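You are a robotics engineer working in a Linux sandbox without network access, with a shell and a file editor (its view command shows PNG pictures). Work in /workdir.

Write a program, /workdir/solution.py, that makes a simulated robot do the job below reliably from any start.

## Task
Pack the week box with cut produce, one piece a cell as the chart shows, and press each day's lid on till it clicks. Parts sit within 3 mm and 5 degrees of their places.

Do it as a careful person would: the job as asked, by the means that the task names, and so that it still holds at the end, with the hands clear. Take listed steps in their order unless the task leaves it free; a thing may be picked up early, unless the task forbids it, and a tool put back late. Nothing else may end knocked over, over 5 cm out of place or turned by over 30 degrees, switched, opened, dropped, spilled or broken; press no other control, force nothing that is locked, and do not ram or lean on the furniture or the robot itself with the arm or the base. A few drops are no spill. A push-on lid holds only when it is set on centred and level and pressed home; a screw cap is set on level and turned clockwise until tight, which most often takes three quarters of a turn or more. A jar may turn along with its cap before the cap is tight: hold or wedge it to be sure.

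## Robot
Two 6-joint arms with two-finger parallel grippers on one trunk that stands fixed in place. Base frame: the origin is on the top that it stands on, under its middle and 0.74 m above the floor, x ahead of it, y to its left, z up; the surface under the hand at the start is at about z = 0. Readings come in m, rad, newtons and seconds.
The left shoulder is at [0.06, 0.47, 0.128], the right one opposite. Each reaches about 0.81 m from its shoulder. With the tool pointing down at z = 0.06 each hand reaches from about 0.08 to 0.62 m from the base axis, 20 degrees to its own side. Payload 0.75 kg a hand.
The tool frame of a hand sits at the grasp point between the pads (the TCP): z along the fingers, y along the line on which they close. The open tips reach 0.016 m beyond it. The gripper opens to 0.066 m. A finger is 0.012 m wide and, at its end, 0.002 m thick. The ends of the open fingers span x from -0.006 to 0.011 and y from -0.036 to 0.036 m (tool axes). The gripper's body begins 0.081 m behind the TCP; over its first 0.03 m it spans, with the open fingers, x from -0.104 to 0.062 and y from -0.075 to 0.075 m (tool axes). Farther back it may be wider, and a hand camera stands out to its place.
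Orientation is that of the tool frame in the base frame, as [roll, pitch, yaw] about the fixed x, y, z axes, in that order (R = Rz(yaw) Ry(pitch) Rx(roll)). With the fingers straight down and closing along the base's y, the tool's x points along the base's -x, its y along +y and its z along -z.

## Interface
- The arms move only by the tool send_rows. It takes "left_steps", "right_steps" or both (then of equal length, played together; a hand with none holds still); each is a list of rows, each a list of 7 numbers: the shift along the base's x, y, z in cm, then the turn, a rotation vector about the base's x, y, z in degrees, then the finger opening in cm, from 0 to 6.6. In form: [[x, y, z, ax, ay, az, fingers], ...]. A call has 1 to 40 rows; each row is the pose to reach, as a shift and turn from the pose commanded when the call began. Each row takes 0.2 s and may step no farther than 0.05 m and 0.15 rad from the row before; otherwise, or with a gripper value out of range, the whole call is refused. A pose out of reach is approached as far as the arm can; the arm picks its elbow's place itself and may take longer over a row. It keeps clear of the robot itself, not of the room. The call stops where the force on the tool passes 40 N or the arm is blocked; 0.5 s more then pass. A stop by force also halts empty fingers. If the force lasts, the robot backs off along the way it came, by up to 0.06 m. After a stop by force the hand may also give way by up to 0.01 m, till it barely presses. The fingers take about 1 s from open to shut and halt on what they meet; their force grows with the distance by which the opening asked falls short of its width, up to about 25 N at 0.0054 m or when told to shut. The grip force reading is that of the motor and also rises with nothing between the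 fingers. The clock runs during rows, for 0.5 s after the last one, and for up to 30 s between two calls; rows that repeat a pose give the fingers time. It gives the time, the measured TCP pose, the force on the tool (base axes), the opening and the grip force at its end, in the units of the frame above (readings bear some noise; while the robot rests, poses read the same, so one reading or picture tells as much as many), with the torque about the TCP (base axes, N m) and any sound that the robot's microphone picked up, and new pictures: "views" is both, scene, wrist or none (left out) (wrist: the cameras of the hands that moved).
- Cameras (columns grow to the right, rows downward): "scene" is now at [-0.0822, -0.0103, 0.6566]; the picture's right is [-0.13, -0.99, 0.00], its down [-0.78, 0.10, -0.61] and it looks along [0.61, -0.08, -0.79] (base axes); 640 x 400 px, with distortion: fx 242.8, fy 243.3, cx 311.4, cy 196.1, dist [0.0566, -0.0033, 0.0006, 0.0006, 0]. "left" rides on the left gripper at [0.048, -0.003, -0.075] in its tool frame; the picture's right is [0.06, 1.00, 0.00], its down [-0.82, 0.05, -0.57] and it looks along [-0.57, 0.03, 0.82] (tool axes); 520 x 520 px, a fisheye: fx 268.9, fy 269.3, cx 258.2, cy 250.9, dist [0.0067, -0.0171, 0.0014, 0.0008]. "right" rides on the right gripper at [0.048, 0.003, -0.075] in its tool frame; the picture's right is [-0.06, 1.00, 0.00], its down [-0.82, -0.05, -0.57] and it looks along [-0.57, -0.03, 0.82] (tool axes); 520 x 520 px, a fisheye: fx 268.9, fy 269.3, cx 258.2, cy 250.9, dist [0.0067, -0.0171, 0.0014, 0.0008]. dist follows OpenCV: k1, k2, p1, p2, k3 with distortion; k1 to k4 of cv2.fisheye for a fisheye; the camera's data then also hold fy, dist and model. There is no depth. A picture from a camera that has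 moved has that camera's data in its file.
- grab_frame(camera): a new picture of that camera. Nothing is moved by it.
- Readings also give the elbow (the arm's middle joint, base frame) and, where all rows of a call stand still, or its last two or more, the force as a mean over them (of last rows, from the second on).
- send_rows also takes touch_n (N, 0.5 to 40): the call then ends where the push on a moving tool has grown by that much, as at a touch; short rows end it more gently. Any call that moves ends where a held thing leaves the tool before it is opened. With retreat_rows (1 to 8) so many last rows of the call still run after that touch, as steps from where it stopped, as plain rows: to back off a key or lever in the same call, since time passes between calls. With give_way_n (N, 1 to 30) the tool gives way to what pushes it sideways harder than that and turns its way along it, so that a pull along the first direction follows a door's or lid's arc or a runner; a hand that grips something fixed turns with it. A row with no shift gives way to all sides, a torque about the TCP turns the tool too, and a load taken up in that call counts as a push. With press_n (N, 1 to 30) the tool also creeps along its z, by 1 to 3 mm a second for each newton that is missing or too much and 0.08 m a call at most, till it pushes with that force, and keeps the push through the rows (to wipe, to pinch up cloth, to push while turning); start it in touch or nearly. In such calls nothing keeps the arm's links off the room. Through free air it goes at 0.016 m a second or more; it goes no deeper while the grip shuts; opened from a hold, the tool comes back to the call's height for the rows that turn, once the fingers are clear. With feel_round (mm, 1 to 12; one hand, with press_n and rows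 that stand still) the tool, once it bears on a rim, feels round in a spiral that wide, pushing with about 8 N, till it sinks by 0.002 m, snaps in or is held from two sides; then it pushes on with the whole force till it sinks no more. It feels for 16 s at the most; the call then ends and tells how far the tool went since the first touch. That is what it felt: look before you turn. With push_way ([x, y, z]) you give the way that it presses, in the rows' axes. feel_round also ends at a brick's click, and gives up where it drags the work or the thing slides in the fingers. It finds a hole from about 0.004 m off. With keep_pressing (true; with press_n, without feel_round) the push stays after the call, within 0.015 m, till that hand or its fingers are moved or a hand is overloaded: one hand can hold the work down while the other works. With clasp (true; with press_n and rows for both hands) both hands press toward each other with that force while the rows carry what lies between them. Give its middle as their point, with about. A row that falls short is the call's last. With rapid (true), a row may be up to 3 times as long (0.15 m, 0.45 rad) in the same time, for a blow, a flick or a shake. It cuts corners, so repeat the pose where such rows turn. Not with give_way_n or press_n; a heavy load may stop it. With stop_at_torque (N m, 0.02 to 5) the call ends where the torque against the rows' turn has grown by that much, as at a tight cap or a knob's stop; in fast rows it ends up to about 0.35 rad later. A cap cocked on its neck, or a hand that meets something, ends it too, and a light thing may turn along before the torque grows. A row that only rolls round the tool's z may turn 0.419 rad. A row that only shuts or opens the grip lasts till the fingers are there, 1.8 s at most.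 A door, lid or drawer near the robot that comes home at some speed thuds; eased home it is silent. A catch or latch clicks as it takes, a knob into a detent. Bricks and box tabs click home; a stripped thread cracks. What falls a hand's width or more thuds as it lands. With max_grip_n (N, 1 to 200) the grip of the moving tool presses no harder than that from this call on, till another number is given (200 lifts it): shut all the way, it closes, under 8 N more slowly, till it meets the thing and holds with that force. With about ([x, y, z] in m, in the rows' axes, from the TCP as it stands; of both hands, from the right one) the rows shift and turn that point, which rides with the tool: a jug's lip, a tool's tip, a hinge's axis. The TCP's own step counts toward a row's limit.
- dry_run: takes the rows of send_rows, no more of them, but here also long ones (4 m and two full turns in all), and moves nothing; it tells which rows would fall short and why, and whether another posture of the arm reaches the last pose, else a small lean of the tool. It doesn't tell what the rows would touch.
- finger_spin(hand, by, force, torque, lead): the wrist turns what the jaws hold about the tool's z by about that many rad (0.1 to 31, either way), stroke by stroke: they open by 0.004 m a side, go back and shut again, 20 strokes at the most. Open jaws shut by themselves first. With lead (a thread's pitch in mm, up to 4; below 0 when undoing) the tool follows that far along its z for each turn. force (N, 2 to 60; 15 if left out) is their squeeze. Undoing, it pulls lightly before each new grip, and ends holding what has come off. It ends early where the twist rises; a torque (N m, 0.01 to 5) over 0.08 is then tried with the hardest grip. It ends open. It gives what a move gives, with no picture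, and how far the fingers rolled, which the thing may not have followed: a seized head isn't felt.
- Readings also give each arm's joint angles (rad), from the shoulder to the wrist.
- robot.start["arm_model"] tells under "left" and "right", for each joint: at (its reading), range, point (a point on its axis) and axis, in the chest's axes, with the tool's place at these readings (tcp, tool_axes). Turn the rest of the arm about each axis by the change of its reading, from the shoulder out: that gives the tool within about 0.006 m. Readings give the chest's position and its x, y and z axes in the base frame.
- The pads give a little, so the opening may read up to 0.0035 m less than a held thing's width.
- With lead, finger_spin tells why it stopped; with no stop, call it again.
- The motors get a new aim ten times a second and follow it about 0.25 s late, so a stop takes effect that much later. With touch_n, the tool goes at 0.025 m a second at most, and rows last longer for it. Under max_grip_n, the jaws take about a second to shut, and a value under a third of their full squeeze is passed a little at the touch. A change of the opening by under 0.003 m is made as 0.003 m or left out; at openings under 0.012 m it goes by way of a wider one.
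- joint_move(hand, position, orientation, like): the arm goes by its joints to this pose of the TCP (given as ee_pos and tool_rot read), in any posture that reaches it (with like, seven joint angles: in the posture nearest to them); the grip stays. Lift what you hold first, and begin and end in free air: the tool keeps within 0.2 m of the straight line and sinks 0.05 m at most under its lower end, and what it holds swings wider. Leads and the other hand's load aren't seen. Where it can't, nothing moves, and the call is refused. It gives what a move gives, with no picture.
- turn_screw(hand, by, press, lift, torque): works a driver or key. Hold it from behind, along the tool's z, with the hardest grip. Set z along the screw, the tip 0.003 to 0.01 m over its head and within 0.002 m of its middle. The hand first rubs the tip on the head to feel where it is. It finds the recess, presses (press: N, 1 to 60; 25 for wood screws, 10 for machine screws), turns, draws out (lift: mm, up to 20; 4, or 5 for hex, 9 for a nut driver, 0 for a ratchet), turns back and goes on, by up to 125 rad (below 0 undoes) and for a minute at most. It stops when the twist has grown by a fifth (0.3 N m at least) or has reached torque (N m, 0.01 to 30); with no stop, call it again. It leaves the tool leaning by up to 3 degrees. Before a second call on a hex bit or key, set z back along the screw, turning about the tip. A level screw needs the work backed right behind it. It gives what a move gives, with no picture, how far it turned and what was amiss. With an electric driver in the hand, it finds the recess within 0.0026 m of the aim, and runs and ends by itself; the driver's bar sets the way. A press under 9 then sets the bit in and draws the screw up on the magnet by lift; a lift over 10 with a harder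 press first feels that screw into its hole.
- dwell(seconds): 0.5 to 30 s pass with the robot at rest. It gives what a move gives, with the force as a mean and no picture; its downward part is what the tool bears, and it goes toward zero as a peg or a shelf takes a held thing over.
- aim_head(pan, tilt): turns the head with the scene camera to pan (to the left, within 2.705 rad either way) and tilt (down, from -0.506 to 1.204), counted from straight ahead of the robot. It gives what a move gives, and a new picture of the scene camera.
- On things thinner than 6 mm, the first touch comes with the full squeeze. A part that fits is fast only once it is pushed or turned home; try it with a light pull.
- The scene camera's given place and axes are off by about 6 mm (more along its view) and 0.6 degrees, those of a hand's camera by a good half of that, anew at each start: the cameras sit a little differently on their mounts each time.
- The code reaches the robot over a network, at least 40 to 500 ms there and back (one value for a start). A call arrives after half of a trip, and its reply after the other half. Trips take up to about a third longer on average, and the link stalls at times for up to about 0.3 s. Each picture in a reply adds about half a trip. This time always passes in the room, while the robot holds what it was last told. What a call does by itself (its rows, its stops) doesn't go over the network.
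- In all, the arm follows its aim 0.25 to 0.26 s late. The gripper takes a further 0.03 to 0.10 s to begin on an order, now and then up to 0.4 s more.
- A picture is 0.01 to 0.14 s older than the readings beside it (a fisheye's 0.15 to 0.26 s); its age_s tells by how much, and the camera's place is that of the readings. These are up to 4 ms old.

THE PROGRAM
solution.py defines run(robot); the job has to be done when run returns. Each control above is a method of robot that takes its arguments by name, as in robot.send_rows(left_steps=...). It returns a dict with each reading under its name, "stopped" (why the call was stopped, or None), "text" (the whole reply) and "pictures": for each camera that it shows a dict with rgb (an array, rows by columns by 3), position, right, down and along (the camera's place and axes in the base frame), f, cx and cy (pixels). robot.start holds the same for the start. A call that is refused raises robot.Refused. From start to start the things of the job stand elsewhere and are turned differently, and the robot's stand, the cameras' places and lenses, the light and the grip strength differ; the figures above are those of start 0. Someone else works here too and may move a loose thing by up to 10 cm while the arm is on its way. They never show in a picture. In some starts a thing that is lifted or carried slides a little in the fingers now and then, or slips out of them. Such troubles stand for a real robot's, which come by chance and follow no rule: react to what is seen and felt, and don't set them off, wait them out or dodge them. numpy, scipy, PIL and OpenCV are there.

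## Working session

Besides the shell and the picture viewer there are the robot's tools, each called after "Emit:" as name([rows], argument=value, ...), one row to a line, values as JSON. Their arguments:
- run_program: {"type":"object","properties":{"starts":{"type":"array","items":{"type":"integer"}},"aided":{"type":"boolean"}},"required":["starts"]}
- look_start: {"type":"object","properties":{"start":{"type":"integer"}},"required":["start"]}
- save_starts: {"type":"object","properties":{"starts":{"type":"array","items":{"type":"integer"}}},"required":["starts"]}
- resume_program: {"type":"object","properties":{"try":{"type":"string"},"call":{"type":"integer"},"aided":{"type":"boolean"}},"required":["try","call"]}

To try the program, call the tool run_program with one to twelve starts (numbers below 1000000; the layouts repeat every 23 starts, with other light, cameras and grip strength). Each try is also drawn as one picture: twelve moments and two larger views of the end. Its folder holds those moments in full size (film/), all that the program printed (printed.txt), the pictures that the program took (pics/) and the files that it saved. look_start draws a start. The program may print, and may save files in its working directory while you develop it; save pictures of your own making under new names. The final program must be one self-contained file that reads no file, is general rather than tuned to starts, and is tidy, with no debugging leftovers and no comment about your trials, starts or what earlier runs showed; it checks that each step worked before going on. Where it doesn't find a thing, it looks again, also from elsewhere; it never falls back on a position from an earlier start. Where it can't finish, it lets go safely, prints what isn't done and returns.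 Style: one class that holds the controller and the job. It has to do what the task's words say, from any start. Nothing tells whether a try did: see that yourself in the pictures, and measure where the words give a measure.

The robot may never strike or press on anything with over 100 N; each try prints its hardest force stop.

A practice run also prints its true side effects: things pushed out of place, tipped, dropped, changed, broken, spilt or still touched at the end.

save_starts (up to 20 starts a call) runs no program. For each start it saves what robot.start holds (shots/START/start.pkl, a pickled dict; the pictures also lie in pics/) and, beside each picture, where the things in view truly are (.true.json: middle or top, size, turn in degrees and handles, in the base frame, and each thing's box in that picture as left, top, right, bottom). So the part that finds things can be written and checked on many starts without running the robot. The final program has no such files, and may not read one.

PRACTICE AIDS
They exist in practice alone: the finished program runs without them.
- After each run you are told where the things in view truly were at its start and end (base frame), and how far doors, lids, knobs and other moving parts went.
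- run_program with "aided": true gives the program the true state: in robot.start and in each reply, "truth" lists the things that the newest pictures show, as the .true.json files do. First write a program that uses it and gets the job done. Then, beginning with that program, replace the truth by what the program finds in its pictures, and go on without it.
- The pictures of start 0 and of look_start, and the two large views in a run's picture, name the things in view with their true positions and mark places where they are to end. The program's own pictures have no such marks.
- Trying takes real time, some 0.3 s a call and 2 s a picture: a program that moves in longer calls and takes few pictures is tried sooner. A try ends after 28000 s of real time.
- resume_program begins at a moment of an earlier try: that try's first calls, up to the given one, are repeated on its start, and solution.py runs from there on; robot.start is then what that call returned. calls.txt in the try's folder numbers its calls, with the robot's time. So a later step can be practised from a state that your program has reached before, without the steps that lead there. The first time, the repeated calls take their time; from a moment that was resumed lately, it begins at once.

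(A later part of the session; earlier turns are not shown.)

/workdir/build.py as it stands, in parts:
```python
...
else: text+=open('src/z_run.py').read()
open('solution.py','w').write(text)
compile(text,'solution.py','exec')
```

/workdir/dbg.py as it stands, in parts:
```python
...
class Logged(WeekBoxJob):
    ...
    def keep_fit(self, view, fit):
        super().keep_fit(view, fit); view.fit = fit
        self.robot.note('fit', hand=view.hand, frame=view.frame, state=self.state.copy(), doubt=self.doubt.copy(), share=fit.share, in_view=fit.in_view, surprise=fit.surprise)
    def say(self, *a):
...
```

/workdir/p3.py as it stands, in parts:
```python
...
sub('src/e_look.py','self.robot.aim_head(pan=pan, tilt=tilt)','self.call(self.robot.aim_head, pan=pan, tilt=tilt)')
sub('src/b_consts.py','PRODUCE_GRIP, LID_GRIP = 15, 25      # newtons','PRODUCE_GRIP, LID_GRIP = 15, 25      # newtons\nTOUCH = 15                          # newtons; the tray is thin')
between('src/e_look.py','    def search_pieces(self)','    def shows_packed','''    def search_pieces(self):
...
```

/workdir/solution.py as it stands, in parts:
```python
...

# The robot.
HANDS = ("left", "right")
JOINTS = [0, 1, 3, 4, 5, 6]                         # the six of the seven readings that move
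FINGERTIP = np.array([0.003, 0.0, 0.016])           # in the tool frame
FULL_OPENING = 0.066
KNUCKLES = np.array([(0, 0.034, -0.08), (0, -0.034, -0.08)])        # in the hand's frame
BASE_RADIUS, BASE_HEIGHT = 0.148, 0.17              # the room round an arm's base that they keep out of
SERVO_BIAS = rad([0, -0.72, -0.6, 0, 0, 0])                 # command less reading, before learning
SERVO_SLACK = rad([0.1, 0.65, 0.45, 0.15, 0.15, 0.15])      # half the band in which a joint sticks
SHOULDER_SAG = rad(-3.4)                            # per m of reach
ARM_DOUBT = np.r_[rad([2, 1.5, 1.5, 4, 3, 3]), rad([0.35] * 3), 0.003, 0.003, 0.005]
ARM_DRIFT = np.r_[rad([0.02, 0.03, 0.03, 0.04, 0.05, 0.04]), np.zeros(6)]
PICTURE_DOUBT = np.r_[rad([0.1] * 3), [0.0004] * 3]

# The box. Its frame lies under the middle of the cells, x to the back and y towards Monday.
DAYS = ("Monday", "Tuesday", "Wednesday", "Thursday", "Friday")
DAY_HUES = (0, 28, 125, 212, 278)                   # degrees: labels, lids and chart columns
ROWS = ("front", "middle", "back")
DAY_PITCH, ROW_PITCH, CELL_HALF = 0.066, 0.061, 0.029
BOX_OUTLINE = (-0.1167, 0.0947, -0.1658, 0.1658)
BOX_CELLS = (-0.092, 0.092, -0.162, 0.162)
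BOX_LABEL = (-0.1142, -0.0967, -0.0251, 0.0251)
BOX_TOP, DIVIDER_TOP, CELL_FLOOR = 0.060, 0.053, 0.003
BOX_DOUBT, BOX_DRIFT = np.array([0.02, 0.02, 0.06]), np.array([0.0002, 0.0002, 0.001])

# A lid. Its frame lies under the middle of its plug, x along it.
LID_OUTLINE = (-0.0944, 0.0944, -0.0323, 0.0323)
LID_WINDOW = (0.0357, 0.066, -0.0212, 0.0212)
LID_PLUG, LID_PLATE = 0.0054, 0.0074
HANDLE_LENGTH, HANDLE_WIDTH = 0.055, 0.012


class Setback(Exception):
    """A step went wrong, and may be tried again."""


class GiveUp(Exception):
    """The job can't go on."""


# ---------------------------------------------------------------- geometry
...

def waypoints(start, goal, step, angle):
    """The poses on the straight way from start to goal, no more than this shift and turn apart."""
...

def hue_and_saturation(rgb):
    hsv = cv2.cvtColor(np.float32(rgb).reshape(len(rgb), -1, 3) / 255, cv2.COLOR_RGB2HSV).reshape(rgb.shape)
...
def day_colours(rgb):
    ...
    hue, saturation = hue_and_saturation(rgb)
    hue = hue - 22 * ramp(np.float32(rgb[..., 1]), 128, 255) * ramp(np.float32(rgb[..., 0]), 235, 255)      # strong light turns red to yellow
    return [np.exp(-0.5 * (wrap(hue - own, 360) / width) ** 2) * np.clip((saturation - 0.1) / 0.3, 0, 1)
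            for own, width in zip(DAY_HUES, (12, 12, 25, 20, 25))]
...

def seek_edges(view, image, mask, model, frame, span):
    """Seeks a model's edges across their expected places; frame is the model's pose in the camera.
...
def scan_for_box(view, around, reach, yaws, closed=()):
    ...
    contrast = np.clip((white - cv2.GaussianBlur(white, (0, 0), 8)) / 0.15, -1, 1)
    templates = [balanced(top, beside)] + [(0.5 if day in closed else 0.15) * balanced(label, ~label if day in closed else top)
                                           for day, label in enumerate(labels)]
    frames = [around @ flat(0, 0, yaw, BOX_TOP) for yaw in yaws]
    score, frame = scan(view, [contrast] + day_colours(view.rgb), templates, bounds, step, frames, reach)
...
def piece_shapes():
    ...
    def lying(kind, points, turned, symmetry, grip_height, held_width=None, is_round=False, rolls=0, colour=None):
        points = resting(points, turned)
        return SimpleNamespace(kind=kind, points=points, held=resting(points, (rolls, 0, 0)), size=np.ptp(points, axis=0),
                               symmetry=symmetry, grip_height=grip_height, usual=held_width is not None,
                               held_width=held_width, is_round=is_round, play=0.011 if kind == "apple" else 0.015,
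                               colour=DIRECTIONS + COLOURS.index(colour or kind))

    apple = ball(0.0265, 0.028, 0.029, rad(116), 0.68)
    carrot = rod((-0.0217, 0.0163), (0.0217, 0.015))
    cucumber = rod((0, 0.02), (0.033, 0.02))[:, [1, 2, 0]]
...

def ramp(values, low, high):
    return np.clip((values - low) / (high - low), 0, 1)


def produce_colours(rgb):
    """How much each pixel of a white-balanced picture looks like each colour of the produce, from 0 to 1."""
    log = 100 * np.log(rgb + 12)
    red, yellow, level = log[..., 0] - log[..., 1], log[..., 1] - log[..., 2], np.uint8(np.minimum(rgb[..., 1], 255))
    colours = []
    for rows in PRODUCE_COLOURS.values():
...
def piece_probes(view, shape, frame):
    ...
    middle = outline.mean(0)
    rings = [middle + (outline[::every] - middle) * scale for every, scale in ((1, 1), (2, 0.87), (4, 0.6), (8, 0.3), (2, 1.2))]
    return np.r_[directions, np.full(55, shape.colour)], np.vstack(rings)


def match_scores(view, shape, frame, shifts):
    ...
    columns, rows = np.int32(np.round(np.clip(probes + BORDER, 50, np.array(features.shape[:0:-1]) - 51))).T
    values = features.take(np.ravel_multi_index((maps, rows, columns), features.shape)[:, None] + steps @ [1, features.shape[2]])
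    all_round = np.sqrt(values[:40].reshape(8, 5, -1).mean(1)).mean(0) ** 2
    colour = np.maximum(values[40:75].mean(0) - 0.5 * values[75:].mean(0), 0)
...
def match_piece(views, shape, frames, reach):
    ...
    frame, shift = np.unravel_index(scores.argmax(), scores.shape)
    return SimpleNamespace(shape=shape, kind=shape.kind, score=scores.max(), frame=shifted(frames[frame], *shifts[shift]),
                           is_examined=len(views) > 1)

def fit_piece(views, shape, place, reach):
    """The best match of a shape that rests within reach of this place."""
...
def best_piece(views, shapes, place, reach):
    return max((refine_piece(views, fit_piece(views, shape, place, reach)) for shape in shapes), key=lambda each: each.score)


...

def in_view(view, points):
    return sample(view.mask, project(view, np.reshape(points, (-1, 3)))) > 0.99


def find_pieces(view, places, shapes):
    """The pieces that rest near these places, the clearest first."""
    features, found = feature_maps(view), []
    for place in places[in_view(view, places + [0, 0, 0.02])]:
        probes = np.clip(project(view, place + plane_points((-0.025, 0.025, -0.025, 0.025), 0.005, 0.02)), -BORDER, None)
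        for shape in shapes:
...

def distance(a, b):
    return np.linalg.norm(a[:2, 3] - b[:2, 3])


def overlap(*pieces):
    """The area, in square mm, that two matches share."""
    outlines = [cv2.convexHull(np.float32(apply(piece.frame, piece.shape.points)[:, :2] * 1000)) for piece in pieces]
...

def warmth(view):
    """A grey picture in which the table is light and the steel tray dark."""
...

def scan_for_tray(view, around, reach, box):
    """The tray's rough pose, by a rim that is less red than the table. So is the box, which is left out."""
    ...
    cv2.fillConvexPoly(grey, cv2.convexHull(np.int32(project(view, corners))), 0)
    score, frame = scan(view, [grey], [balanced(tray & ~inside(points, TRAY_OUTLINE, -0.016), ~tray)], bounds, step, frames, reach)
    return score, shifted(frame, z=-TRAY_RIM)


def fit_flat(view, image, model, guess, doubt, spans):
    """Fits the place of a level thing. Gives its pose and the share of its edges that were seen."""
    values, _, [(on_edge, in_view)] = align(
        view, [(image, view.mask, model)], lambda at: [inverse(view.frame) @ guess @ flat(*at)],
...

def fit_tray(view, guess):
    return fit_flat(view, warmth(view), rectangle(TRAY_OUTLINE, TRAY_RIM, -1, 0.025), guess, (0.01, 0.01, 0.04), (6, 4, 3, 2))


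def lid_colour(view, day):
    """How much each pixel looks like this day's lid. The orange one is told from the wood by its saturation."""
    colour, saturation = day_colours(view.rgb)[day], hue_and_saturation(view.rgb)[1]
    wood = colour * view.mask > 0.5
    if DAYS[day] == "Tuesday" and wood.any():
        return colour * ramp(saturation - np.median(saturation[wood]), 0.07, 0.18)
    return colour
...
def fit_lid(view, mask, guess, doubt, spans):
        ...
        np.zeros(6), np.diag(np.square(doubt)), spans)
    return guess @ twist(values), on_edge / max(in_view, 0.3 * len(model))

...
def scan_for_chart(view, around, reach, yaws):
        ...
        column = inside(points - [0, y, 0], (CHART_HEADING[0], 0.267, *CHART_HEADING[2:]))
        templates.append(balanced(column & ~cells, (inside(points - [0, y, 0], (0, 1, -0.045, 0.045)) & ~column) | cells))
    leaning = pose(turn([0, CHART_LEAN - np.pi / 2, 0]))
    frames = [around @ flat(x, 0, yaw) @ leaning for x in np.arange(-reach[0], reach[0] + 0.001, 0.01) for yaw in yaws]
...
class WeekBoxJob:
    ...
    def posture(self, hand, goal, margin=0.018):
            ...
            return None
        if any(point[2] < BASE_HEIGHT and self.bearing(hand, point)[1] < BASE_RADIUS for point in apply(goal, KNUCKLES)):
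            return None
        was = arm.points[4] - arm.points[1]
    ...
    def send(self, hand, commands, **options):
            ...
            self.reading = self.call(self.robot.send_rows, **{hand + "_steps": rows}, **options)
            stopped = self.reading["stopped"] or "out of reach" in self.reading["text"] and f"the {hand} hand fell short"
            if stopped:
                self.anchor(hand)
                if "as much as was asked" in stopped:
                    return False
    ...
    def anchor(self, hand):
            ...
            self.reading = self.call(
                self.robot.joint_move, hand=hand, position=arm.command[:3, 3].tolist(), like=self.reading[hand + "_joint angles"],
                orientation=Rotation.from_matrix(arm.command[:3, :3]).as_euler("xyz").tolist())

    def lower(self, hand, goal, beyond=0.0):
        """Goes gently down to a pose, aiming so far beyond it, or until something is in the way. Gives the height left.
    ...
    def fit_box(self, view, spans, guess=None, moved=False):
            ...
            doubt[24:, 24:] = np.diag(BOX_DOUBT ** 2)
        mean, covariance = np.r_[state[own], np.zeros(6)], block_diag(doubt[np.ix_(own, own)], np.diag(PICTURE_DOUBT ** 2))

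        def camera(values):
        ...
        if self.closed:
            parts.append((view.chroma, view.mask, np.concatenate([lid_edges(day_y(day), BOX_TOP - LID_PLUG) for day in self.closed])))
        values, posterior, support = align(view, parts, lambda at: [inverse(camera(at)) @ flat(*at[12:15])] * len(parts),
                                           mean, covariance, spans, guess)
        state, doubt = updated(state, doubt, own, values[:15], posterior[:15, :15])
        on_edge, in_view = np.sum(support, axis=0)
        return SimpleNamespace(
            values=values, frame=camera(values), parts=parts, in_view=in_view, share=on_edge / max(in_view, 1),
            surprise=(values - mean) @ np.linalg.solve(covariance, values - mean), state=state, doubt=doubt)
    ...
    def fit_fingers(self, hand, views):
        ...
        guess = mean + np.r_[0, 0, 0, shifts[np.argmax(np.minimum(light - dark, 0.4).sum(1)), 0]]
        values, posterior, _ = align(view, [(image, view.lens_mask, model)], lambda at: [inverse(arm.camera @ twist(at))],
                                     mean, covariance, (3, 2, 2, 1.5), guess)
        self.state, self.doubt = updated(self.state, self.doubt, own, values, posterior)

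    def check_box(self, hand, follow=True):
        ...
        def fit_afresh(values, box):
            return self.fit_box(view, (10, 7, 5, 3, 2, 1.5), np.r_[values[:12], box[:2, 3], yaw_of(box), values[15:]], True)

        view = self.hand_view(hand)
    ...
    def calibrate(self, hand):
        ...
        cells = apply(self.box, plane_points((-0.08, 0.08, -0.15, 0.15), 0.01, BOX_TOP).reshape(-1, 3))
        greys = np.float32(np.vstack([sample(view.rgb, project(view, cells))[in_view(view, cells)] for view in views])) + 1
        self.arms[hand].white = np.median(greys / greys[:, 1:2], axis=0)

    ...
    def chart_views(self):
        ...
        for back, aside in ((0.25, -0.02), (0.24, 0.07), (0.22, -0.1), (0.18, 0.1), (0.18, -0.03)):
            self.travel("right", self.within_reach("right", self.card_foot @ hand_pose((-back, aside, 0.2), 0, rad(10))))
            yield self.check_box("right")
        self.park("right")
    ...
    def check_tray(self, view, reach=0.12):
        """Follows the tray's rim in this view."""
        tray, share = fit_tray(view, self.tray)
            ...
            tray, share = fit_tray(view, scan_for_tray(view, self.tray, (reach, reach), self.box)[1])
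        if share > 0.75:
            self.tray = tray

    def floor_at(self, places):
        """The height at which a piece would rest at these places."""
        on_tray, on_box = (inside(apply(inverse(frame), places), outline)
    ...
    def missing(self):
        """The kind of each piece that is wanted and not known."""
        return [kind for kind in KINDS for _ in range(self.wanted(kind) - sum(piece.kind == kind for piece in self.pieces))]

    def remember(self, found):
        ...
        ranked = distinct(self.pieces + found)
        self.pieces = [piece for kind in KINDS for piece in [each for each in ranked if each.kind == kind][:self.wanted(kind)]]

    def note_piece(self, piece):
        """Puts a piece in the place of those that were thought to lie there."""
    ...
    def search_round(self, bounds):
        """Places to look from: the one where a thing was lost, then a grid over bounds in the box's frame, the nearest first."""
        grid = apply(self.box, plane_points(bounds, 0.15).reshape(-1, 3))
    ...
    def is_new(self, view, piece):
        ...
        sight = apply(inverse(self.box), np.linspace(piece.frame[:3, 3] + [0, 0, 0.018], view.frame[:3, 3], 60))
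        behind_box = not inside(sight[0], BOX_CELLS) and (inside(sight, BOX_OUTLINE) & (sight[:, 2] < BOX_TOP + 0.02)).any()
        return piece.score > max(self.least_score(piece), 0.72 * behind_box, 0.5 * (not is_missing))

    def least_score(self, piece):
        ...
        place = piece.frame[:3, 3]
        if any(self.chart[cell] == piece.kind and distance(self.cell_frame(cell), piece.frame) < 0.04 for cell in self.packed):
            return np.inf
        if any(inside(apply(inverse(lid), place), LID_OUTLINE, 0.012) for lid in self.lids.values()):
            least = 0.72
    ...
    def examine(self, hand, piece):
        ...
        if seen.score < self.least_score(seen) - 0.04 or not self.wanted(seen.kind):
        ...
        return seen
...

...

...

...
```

```bash
cd /workdir; python3 - <<'E'
from ed import *
A,P,T,C,D,L,F,G,H=['src/'+x+'.py' for x in 'a_head b_pieces b_things c_robot d_box e_look f_plan g_pack h_lids'.split()]
between(A,'# The robot.','class Setback','''# The robot.
HANDS = ("left", "right")
JOINTS = [0, 1, 3, 4, 5, 6]                         # the six of the seven readings that move
FINGERTIP = np.array([0.003, 0.0, 0.016])           # in the tool frame
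FULL_OPENING = 0.066
KNUCKLES = np.array([(0, 0.034, -0.08), (0, -0.034, -0.08)])        # in the hand's frame
BASE_RADIUS, BASE_HEIGHT = 0.148, 0.17              # the room round an arm's base that they keep out of
SERVO_BIAS = rad([0, -0.72, -0.6, 0, 0, 0])                 # command less reading, before learning
SERVO_SLACK = rad([0.1, 0.65, 0.45, 0.15, 0.15, 0.15])      # half the band in which a joint sticks
SHOULDER_SAG = rad(-3.4)                            # per m of reach

# The calibration: standard deviations at first, their growth from picture to picture, and a picture's own.
ARM_DOUBT = np.r_[rad([2, 1.5, 1.5, 4, 3, 3]), rad([0.35] * 3), 0.003, 0.003, 0.005]
ARM_DRIFT = np.r_[rad([0.02, 0.03, 0.03, 0.04, 0.05, 0.04]), np.zeros(6)]
BOX_DOUBT, BOX_DRIFT = np.array([0.02, 0.02, 0.06]), np.array([0.0002, 0.0002, 0.001])
PICTURE_DOUBT = np.r_[rad([0.1] * 3), [0.0004] * 3]
CALIBRATION_POSES = {   # x, y, z in the box's frame, heading and tilt in degrees
    "right": [(0, 0, 0.22, 0, 10), (0, 0.03, 0.14, -60, 0), (0, -0.08, 0.12, 0, 0), (0.03, 0, 0.15, 50, -5),
              (0, 0.02, 0.20, 90, 15), (-0.04, 0.11, 0.11, 90, 10)],
    "left": [(0, 0.15, 0.20, -90, 25), (0, 0.16, 0.12, -90, 10), (-0.04, 0.15, 0.15, -30, 5),
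             (-0.04, 0.14, 0.13, -130, 10), (0, 0.22, 0.11, -90, 25)]}

# The box. Its frame lies under the middle of the cells, x to the back and y towards Monday.
# Here and below, bounds are the least and the most x, then the least and the most y.
DAYS = ("Monday", "Tuesday", "Wednesday", "Thursday", "Friday")
DAY_HUES = (0, 28, 125, 212, 278)                   # degrees: labels, lids and chart columns
ROWS = ("front", "middle", "back")
DAY_PITCH, ROW_PITCH, CELL_HALF = 0.066, 0.061, 0.029
BOX_OUTLINE = (-0.1167, 0.0947, -0.1658, 0.1658)
BOX_CELLS = (-0.092, 0.092, -0.162, 0.162)
BOX_LABEL = (-0.1142, -0.0967, -0.0251, 0.0251)
BOX_TOP, DIVIDER_TOP, CELL_FLOOR = 0.060, 0.053, 0.003

# A lid. Its frame lies under the middle of its plug, x along it.
LID_OUTLINE = (-0.0944, 0.0944, -0.0323, 0.0323)
LID_WINDOW = (0.0357, 0.066, -0.0212, 0.0212)
LID_PLUG, LID_PLATE = 0.0054, 0.0074
HANDLE_LENGTH, HANDLE_WIDTH = 0.055, 0.012

# The tray. Its frame lies under its middle, x along it.
TRAY_OUTLINE, TRAY_FLAT = (-0.176, 0.176, -0.127, 0.127), (-0.156, 0.156, -0.107, 0.107)
TRAY_FLOOR, TRAY_RIM = 0.004, 0.02

# The chart. Its frame lies at the middle of the card's foot, x up the card and y towards Monday.
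CHART_LEAN = rad(28)
CHART_COLUMNS = 0.126 - 0.0715 * np.arange(len(DAYS))
CHART_HEADING = (0.019, 0.051, -0.034, 0.034)
CHART_ROWS = np.array([0.0865, 0.158, 0.230])

# The produce's colours, from shade to glare. For each of these levels of green: the least and the most by
# which red exceeds green, the same for green over blue (in hundredths of a log), and how usual that level is.
GREEN_LEVELS = (40, 110, 200, 238)
PRODUCE_COLOURS = {
    "apple": ((32, 72, 0, 50, 0.9), (26, 62, 8, 50, 1), (0, 28, 0, 42, 0.9), (-3, 6, -14, 28, 0.55)),
    "carrot": ((33, 66, 18, 92, 0.9), (34, 60, 32, 96, 1), (6, 30, 16, 60, 1), (-2, 8, -8, 40, 0.35)),
    "cucumber": ((-18, -3, 20, 43, 0.3), (-17, -3, 20, 43, 0.9), (-10, -1, 8, 35, 1), (-5, 2, -14, 26, 0.85)),
    "kale": ((-55, -8, 5, 85, 1), (-50, -6, 2, 80, 1), (-40, -6, 2, 70, 0.6), (-30, -6, 2, 50, 0)),
    "pineapple": ((9, 32, 44, 112, 0.6), (8, 31, 42, 115, 1), (0, 17, 35, 108, 1), (-2, 6, 2, 85, 0.8)),
    "apple flesh": ((8, 22, 38, 57, 0.9), (8, 20, 38, 56, 1), (5, 15, 30, 48, 1), (-2, 5, -10, 28, 0.55)),
    "carrot end": ((33, 66, 18, 92, 0.9), (30, 60, 32, 96, 1), (4, 30, 15, 60, 1), (-2, 8, -10, 45, 0.7))}
COLOURS = list(PRODUCE_COLOURS)
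KINDS = COLOURS[:5]
DIRECTIONS, BORDER = 12, 120        # of the feature maps

# Planning and handling.
TABLE, TERRAIN_STEP = (0.0, 0.8, -0.7, 0.6), 0.002
RELAY_COST, AWKWARD, HOPELESS = 6, 12, 40       # costs of plans
TILTS = rad([0, 6, 12, 18, 24, -10, -20])
PARKING = {"left": (0.24, 0.38, 0.23), "right": (0.24, -0.42, 0.23)}
TRAVEL_HEIGHT = 0.10                # of empty fingertips
LOOK_HEIGHT = 0.08                  # of the fingertips, above what a piece lies on
CARRY_HEIGHT = BOX_TOP + 0.018      # of a carried piece's underside
LID_CARRY = 0.097                   # the height of a carried lid's underside
LID_OPENING = 0.03
LID_NUDGES = ((0, 0), (0, 0), (0.002, 0), (-0.002, 0), (0, 0.002), (0, -0.002))
PRODUCE_GRIP, LID_GRIP, LID_PUSH = 15, 25, 30       # newtons
TOUCHES = (15, 18, 18, 18, 18)      # newtons; the tray is thin


''')
import os; os.remove('src/b_consts.py')
sub(A,'''    hue = hue - 22 * ramp(np.float32(rgb[..., 1]), 128, 255) * ramp(np.float32(rgb[..., 0]), 235, 255)      # strong light turns red to yellow
''','''    glare = ramp(np.float32(rgb[..., 1]), 128, 255) * ramp(np.float32(rgb[..., 0]), 235, 255)
    hue = hue - 22 * glare      # strong light turns red to yellow
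''')
sub(P,'''def ramp(values, low, high):
    return np.clip((values - low) / (high - low), 0, 1)


''','')
sub(A,'def hue_and_saturation(','''def ramp(values, low, high):
    return np.clip((values - low) / (high - low), 0, 1)


def in_view(view, points):
    return sample(view.mask, project(view, np.reshape(points, (-1, 3)))) > 0.99


def hue_and_saturation(''')
sub(P,'''def in_view(view, points):
    return sample(view.mask, project(view, np.reshape(points, (-1, 3)))) > 0.99


''','')
sub(P,'''def distance(a, b):
    return np.linalg.norm(a[:2, 3] - b[:2, 3])


''','')
sub(A,'def waypoints(','''def distance(a, b):
    """How far apart two poses are, seen from above."""
    return np.linalg.norm(a[:2, 3] - b[:2, 3])


def waypoints(''')
# locals that hid the function in_view
s=open(A).read(); a=s.index('def seek_edges'); s=s[:a]+s[a:].replace('in_view','visible'); open(A,'w').write(s)
sub(A,'''            found.append((offsets - values[count + k], strength, visible, np.hstack([slopes @ chain, blooms[owner]]), owner))
''','''            jacobian = np.hstack([slopes @ chain, blooms[owner]])
            found.append((offsets - values[count + k], strength, visible, jacobian, owner))
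''')
between(A,'    templates = [balanced(top, beside)]','    frames = [around @ flat(0, 0, yaw, BOX_TOP)','''    templates = [balanced(top, beside)] + [0.5 * balanced(label, ~label) if day in closed else 0.15 * balanced(label, top)
                                           for day, label in enumerate(labels)]
'''.replace('''[balanced(top, beside)] + [0.5 * balanced(label, ~label) if day in closed else 0.15 * balanced(label, top)
                                           for day, label in enumerate(labels)]''','''[balanced(top, beside)]
    for day, label in enumerate(labels):
        templates.append(0.5 * balanced(label, ~label) if day in closed else 0.15 * balanced(label, top))'''))
between(P,'        return SimpleNamespace(kind=kind','    apple = ball','''        return SimpleNamespace(
            kind=kind, points=points, held=resting(points, (rolls, 0, 0)), size=np.ptp(points, axis=0),
            symmetry=symmetry, grip_height=grip_height, usual=held_width is not None, held_width=held_width,
            is_round=is_round, play=0.011 if kind == "apple" else 0.015,
            colour=DIRECTIONS + COLOURS.index(colour or kind))

''')
sub(P,'''    rings = [middle + (outline[::every] - middle) * scale for every, scale in ((1, 1), (2, 0.87), (4, 0.6), (8, 0.3), (2, 1.2))]
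''','''    rings = [middle + (outline[::every] - middle) * scale
             for every, scale in ((1, 1), (2, 0.87), (4, 0.6), (8, 0.3), (2, 1.2))]
''')
sub(P,'''    values = features.take(np.ravel_multi_index((maps, rows, columns), features.shape)[:, None] + steps @ [1, features.shape[2]])
''','''    unmoved = np.ravel_multi_index((maps, rows, columns), features.shape)
    values = features.take(unmoved[:, None] + steps @ [1, features.shape[2]])
''')
between(P,'    return SimpleNamespace(shape=shape, kind=shape.kind','def fit_piece','''    return SimpleNamespace(shape=shape, kind=shape.kind, score=scores.max(), is_examined=len(views) > 1,
                           frame=shifted(frames[frame], *shifts[shift]))


''')
sub(P,'''    return max((refine_piece(views, fit_piece(views, shape, place, reach)) for shape in shapes), key=lambda each: each.score)
''','''    matches = [refine_piece(views, fit_piece(views, shape, place, reach)) for shape in shapes]
    return max(matches, key=lambda each: each.score)
''')
sub(P,'''    features, found = feature_maps(view), []
''','''    features, found = feature_maps(view), []
    patch = plane_points((-0.025, 0.025, -0.025, 0.025), 0.005, 0.02)
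''')
sub(P,'place + plane_points((-0.025, 0.025, -0.025, 0.025), 0.005, 0.02))','place + patch)')
sub(T,'''    score, frame = scan(view, [grey], [balanced(tray & ~inside(points, TRAY_OUTLINE, -0.016), ~tray)], bounds, step, frames, reach)
''','''    rim = tray & ~inside(points, TRAY_OUTLINE, -0.016)
    score, frame = scan(view, [grey], [balanced(rim, ~tray)], bounds, step, frames, reach)
''')
between(T,'def warmth(','def scan_for_tray','')
between(T,'def fit_flat(','def lid_colour','''def fit_tray(view, guess):
    """Fits the tray's pose by its rim, which is colder in colour than the table. Gives it and the share seen."""
    warmth, model = view.log[..., 0] - view.log[..., 2], rectangle(TRAY_OUTLINE, TRAY_RIM, -1, 0.025)
    values, _, [(on_edge, visible)] = align(
        view, [(warmth, view.mask, model)], lambda at: [inverse(view.frame) @ guess @ flat(*at)],
        np.zeros(3), np.diag(np.square((0.01, 0.01, 0.04))), (6, 4, 3, 2))
    return guess @ flat(*values), on_edge / max(visible, 0.4 * len(model))


''')
sub(T,'[(on_edge, in_view)]','[(on_edge, visible)]'); sub(T,'max(in_view, 0.3','max(visible, 0.3')
sub(T,'''        templates.append(balanced(column & ~cells, (inside(points - [0, y, 0], (0, 1, -0.045, 0.045)) & ~column) | cells))
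''','''        beside = inside(points - [0, y, 0], (0, 1, -0.045, 0.045)) & ~column
        templates.append(balanced(column & ~cells, beside | cells))
''')
sub(C,'''        if any(point[2] < BASE_HEIGHT and self.bearing(hand, point)[1] < BASE_RADIUS for point in apply(goal, KNUCKLES)):
''','''        knuckles = apply(goal, KNUCKLES)
        if any(point[2] < BASE_HEIGHT and self.bearing(hand, point)[1] < BASE_RADIUS for point in knuckles):
''')
sub(C,'''            stopped = self.reading["stopped"] or "out of reach" in self.reading["text"] and f"the {hand} hand fell short"
''','''            stopped = self.reading["stopped"]
            if not stopped and "out of reach" in self.reading["text"]:
                stopped = f"the {hand} hand fell short"
''')
sub(C,'''                self.robot.joint_move, hand=hand, position=arm.command[:3, 3].tolist(), like=self.reading[hand + "_joint angles"],
                orientation=Rotation.from_matrix(arm.command[:3, :3]).as_euler("xyz").tolist())
''','''                self.robot.joint_move, hand=hand, position=arm.command[:3, 3].tolist(),
                orientation=Rotation.from_matrix(arm.command[:3, :3]).as_euler("xyz").tolist(),
                like=self.reading[hand + "_joint angles"])
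''')
sub(C,'''        mean, covariance = np.r_[state[own], np.zeros(6)], block_diag(doubt[np.ix_(own, own)], np.diag(PICTURE_DOUBT ** 2))
''','''        mean = np.r_[state[own], np.zeros(6)]
        covariance = block_diag(doubt[np.ix_(own, own)], np.diag(PICTURE_DOUBT ** 2))
''')
between(C,'            parts.append((view.chroma','        state, doubt = updated(state','''            lids = [lid_edges(day_y(day), BOX_TOP - LID_PLUG) for day in self.closed]
            parts.append((view.chroma, view.mask, np.concatenate(lids)))
        values, posterior, support = align(
            view, parts, lambda at: [inverse(camera(at)) @ flat(*at[12:15])] * len(parts),
            mean, covariance, spans, guess)
''')
sub(C,'on_edge, in_view = np.sum','on_edge, visible = np.sum'); sub(C,'in_view=in_view, share=on_edge / max(in_view, 1)','visible=visible, share=on_edge / max(visible, 1)')
between(C,'        values, posterior, _ = align(view, [(image','        self.state, self.doubt = updated(self.state','''        values, posterior, _ = align(
            view, [(image, view.lens_mask, model)], lambda at: [inverse(arm.camera @ twist(at))],
            mean, covariance, (3, 2, 2, 1.5), guess)
''')
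s=open(D).read().replace('fit.in_view','fit.visible'); open(D,'w').write(s)
s=open('dbg.py').read().replace('fit.in_view','fit.visible'); open('dbg.py','w').write(s)
sub(D,'''            return self.fit_box(view, (10, 7, 5, 3, 2, 1.5), np.r_[values[:12], box[:2, 3], yaw_of(box), values[15:]], True)
''','''            guess = np.r_[values[:12], box[:2, 3], yaw_of(box), values[15:]]
            return self.fit_box(view, (10, 7, 5, 3, 2, 1.5), guess, moved=True)
''')
sub(D,'''        greys = np.float32(np.vstack([sample(view.rgb, project(view, cells))[in_view(view, cells)] for view in views])) + 1
''','''        greys = [sample(view.rgb, project(view, cells))[in_view(view, cells)] for view in views]
        greys = np.float32(np.vstack(greys)) + 1
''')
sub(L,'''            self.travel("right", self.within_reach("right", self.card_foot @ hand_pose((-back, aside, 0.2), 0, rad(10))))
''','''            goal = self.card_foot @ hand_pose((-back, aside, 0.2), 0, rad(10))
            self.travel("right", self.within_reach("right", goal))
''')
sub(L,'''        return [kind for kind in KINDS for _ in range(self.wanted(kind) - sum(piece.kind == kind for piece in self.pieces))]
''','''        known = [piece.kind for piece in self.pieces]
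        return [kind for kind in KINDS for _ in range(self.wanted(kind) - known.count(kind))]
''')
sub(L,'''        self.pieces = [piece for kind in KINDS for piece in [each for each in ranked if each.kind == kind][:self.wanted(kind)]]
''','''        self.pieces = [piece for kind in KINDS
                       for piece in [each for each in ranked if each.kind == kind][:self.wanted(kind)]]
''')
sub(L,'"""Places to look from: the one where a thing was lost, then a grid over bounds in the box\'s frame, the nearest first."""','"""Places to look from: where a thing was lost, then ever farther off within these bounds of the box\'s frame."""')
sub(L,'''        behind_box = not inside(sight[0], BOX_CELLS) and (inside(sight, BOX_OUTLINE) & (sight[:, 2] < BOX_TOP + 0.02)).any()
''','''        in_box = inside(sight, BOX_OUTLINE) & (sight[:, 2] < BOX_TOP + 0.02)
        behind_box = in_box.any() and not inside(sight[0], BOX_CELLS)
''')
sub(L,'''        if any(self.chart[cell] == piece.kind and distance(self.cell_frame(cell), piece.frame) < 0.04 for cell in self.packed):
''','''        if any(distance(self.cell_frame(cell), piece.frame) < 0.04
               for cell in self.packed if self.chart[cell] == piece.kind):
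''')
between(L,'        matches = [best_piece(views, [shape]','        if seen.score < self.least_score','''        matches = [best_piece(views, [shape], np.r_[place[:2], floor + lift], 0.02)
                   for shape in self.likely_shapes() for lift in lifts]
        seen = max(matches, key=lambda each: (
            each.score * (1 if each.kind in missing else 0.8) * (1 if each.frame[2, 3] == floor else 0.93)))
''')
sub(L,'''            seen = best_piece([view], [shape for shape in SHAPES if shape.usual or shape.kind == piece.kind], place, 0.014)
''','''            shapes = [shape for shape in SHAPES if shape.usual or shape.kind == piece.kind]
            seen = best_piece([view], shapes, place, 0.014)
''')
sub(L,'''        """Follows the tray's rim in this view."""''','''        """Follows the tray's rim in this view. If it has moved far, its pieces have to be found anew."""''')
sub(L,'''        if share > 0.75:
            self.tray = tray
''','''        if share > 0.75:
            if distance(tray, self.tray) > 0.03:
                self.pieces = []
            self.tray = tray
''')
sub(F,'''            cv2.fillConvexPoly(heights, cv2.convexHull(np.int32((points[:, 1::-1] - TABLE[2::-2]) / TERRAIN_STEP + 0.5)), float(z))
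''','''            cells = np.int32((points[:, 1::-1] - TABLE[2::-2]) / TERRAIN_STEP + 0.5)
            cv2.fillConvexPoly(heights, cv2.convexHull(cells), float(z))
''')
between(F,'        for piece in self.pieces:\n            points = apply(piece.frame','        for lid in self.lids','''        for piece in self.pieces:
            if piece is not without:
                points, height = apply(piece.frame, piece.shape.points), piece.shape.size[2]
                for level in height * np.array([0, 0.4, 0.7]):
                    raise_to(loose, points[piece.shape.points[:, 2] >= level], piece.frame[2, 3] + level + 0.3 * height)
''')
sub(F,'''        return 3000 * firm.max() + 100 * loose.max() + 20 * loose.sum() + 200 * np.clip(self.right_edge - points[:, 1].min(), 0, 0.05)
''','''        beyond = np.clip(self.right_edge - points[:, 1].min(), 0, 0.05)
        return 3000 * firm.max() + 100 * loose.max() + 20 * loose.sum() + 200 * beyond
''')
sub(F,'''            found = [self.grasp(hand, piece, terrain, play, *way) for way in product(rad(range(0, 360, angle)), TILTS, heights)]
''','''            ways = product(rad(range(0, 360, angle)), TILTS, heights)
            found = [self.grasp(hand, piece, terrain, play, *way) for way in ways]
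''')
sub(F,'''        is_plain = shape.usual and not crosswise and abs(askew) < 0.1 and height == shape.grip_height and len(failed) < 2
''','''        is_square = not crosswise and abs(askew) < 0.1 and height == shape.grip_height
        is_plain = shape.usual and is_square and len(failed) < 2
''')
sub(F,'''        spots = [spot for spot in sorted(spots, key=lambda each: self.bearing(hand, each)[1])
                 if all(np.linalg.norm(spot - other.frame[:3, 3]) > 0.054 for other in self.pieces if other is not piece)]
''','''        taken = [other.frame[:3, 3] for other in self.pieces if other is not piece]
        spots = [spot for spot in sorted(spots, key=lambda each: self.bearing(hand, each)[1])
                 if all(np.linalg.norm(spot - place) > 0.054 for place in taken)]
''')
sub(G,'''            self.move(hand, at_height(goal, height) if seen else self.within_reach(hand, shifted(self.where(hand), z=0.03)))
''','''            higher = self.within_reach(hand, shifted(self.where(hand), z=0.03))
            self.move(hand, at_height(goal, height) if seen else higher)
''')
sub(H,'''            ways.append(SimpleNamespace(day=day, goal=goal, grip=grip, heading=heading, width=width, opening=opening, cost=cost))
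''','''            ways.append(SimpleNamespace(
                day=day, goal=goal, grip=grip, heading=heading, width=width, opening=opening, cost=cost))
''')
sub(H,'''        self.arms["right"].load = apply(held, plane_points((-0.099, 0.099, -0.033, 0.033), 0.066, LID_PLATE).reshape(-1, 3))
''','''        plate = plane_points((-0.099, 0.099, -0.033, 0.033), 0.066, LID_PLATE).reshape(-1, 3)
        self.arms["right"].load = apply(held, plate)
''')
between(H,'        fits = [fit_lid(view, view.open_mask','        lid, share = max(fits','''        guesses = [hand_frame @ twist([0, pitch, 0, slid, 0, 0]) @ inverse(grasp.grip)
                   for pitch, slid in ((0, 0), (0, -0.012), (0, 0.012), (-0.2, 0), (0.2, 0))]
        fits = [fit_lid(view, view.open_mask, guess, doubt, (8, 5, 3, 2, 1.5)) for guess in guesses]
''')
between(H,'                self.overlook("right", self.seat(day)[:3, 3]','            if share > 0.5 and distance','''                middle = self.seat(day)[:3, 3]
                self.overlook("right", middle, self.bearing("right", middle)[0] + turned, 0.17)
            view, doubt = self.check_box("right"), (0.01, 0.01, 0.03, 0.003, 0.003, 0.002)
            lid, share = fit_lid(view, view.mask, self.seat(day), doubt, (5, 3, 2, 1.5))
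''')
sub(H,'''        undone = [f"{DAYS[day]}'s {ROWS[row]} cell" for day, row in np.ndindex(len(DAYS), len(ROWS)) if (day, row) not in self.packed]
''','''        undone = [f"{DAYS[day]}'s {ROWS[row]} cell"
                  for day, row in np.ndindex(len(DAYS), len(ROWS)) if (day, row) not in self.packed]
''')
E
python3 build.py; awk 'length>120{print FNR": "$0}' solution.py; wc -l solution.py
cat > replay.py <<'E'
"""Replays a recorded run through solution.py and compares the calls."""
import sys, numpy as np
from rp import Run
def main(d):
    R=Run(d); g={}; exec(open('solution.py').read(),g)
    class Diverged(BaseException): pass
    class Fake:
        Refused=type('Refused',(Exception,),{}); start=R.reply(0); k=0; worst=0
        def __getattr__(s,name):
            def call(**kw):
                s.k+=1; n,old,_=R.calls[s.k]
                if n!=name or kw.keys()!=old.keys(): raise Diverged((s.k,n,name))
                for a in kw:
                    if a.endswith('steps'):
                        if np.shape(kw[a])!=np.shape(old[a]): raise Diverged((s.k,'rows'))
                        s.worst=max(s.worst,np.abs(np.array(kw[a])-old[a]).max())
                return R.reply(s.k)
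            return call
    f=Fake()
    try: g['run'](f); print(d,'same calls',f.k,'of',len(R.calls)-1,'worst',f.worst)
    except Diverged as e: print(d,'diverged',e,f.worst)
main(sys.argv[1])
E
(python3 replay.py 033_start75 & python3 replay.py 033_start95; wait)
```

```text
1871 solution.py
Setback: stopped in row 5 (right hand): the held thing left the tool.
The box is packed and all its lids are on.
033_start75 same calls 591 of 592 worst 0
The box is packed and all its lids are on.
033_start95 same calls 624 of 625 worst 0
```

```bash
cd /workdir; rm -rf src_v4; cp -r src src_v4; python3 build.py e8.py
```

```text
(no output)
```

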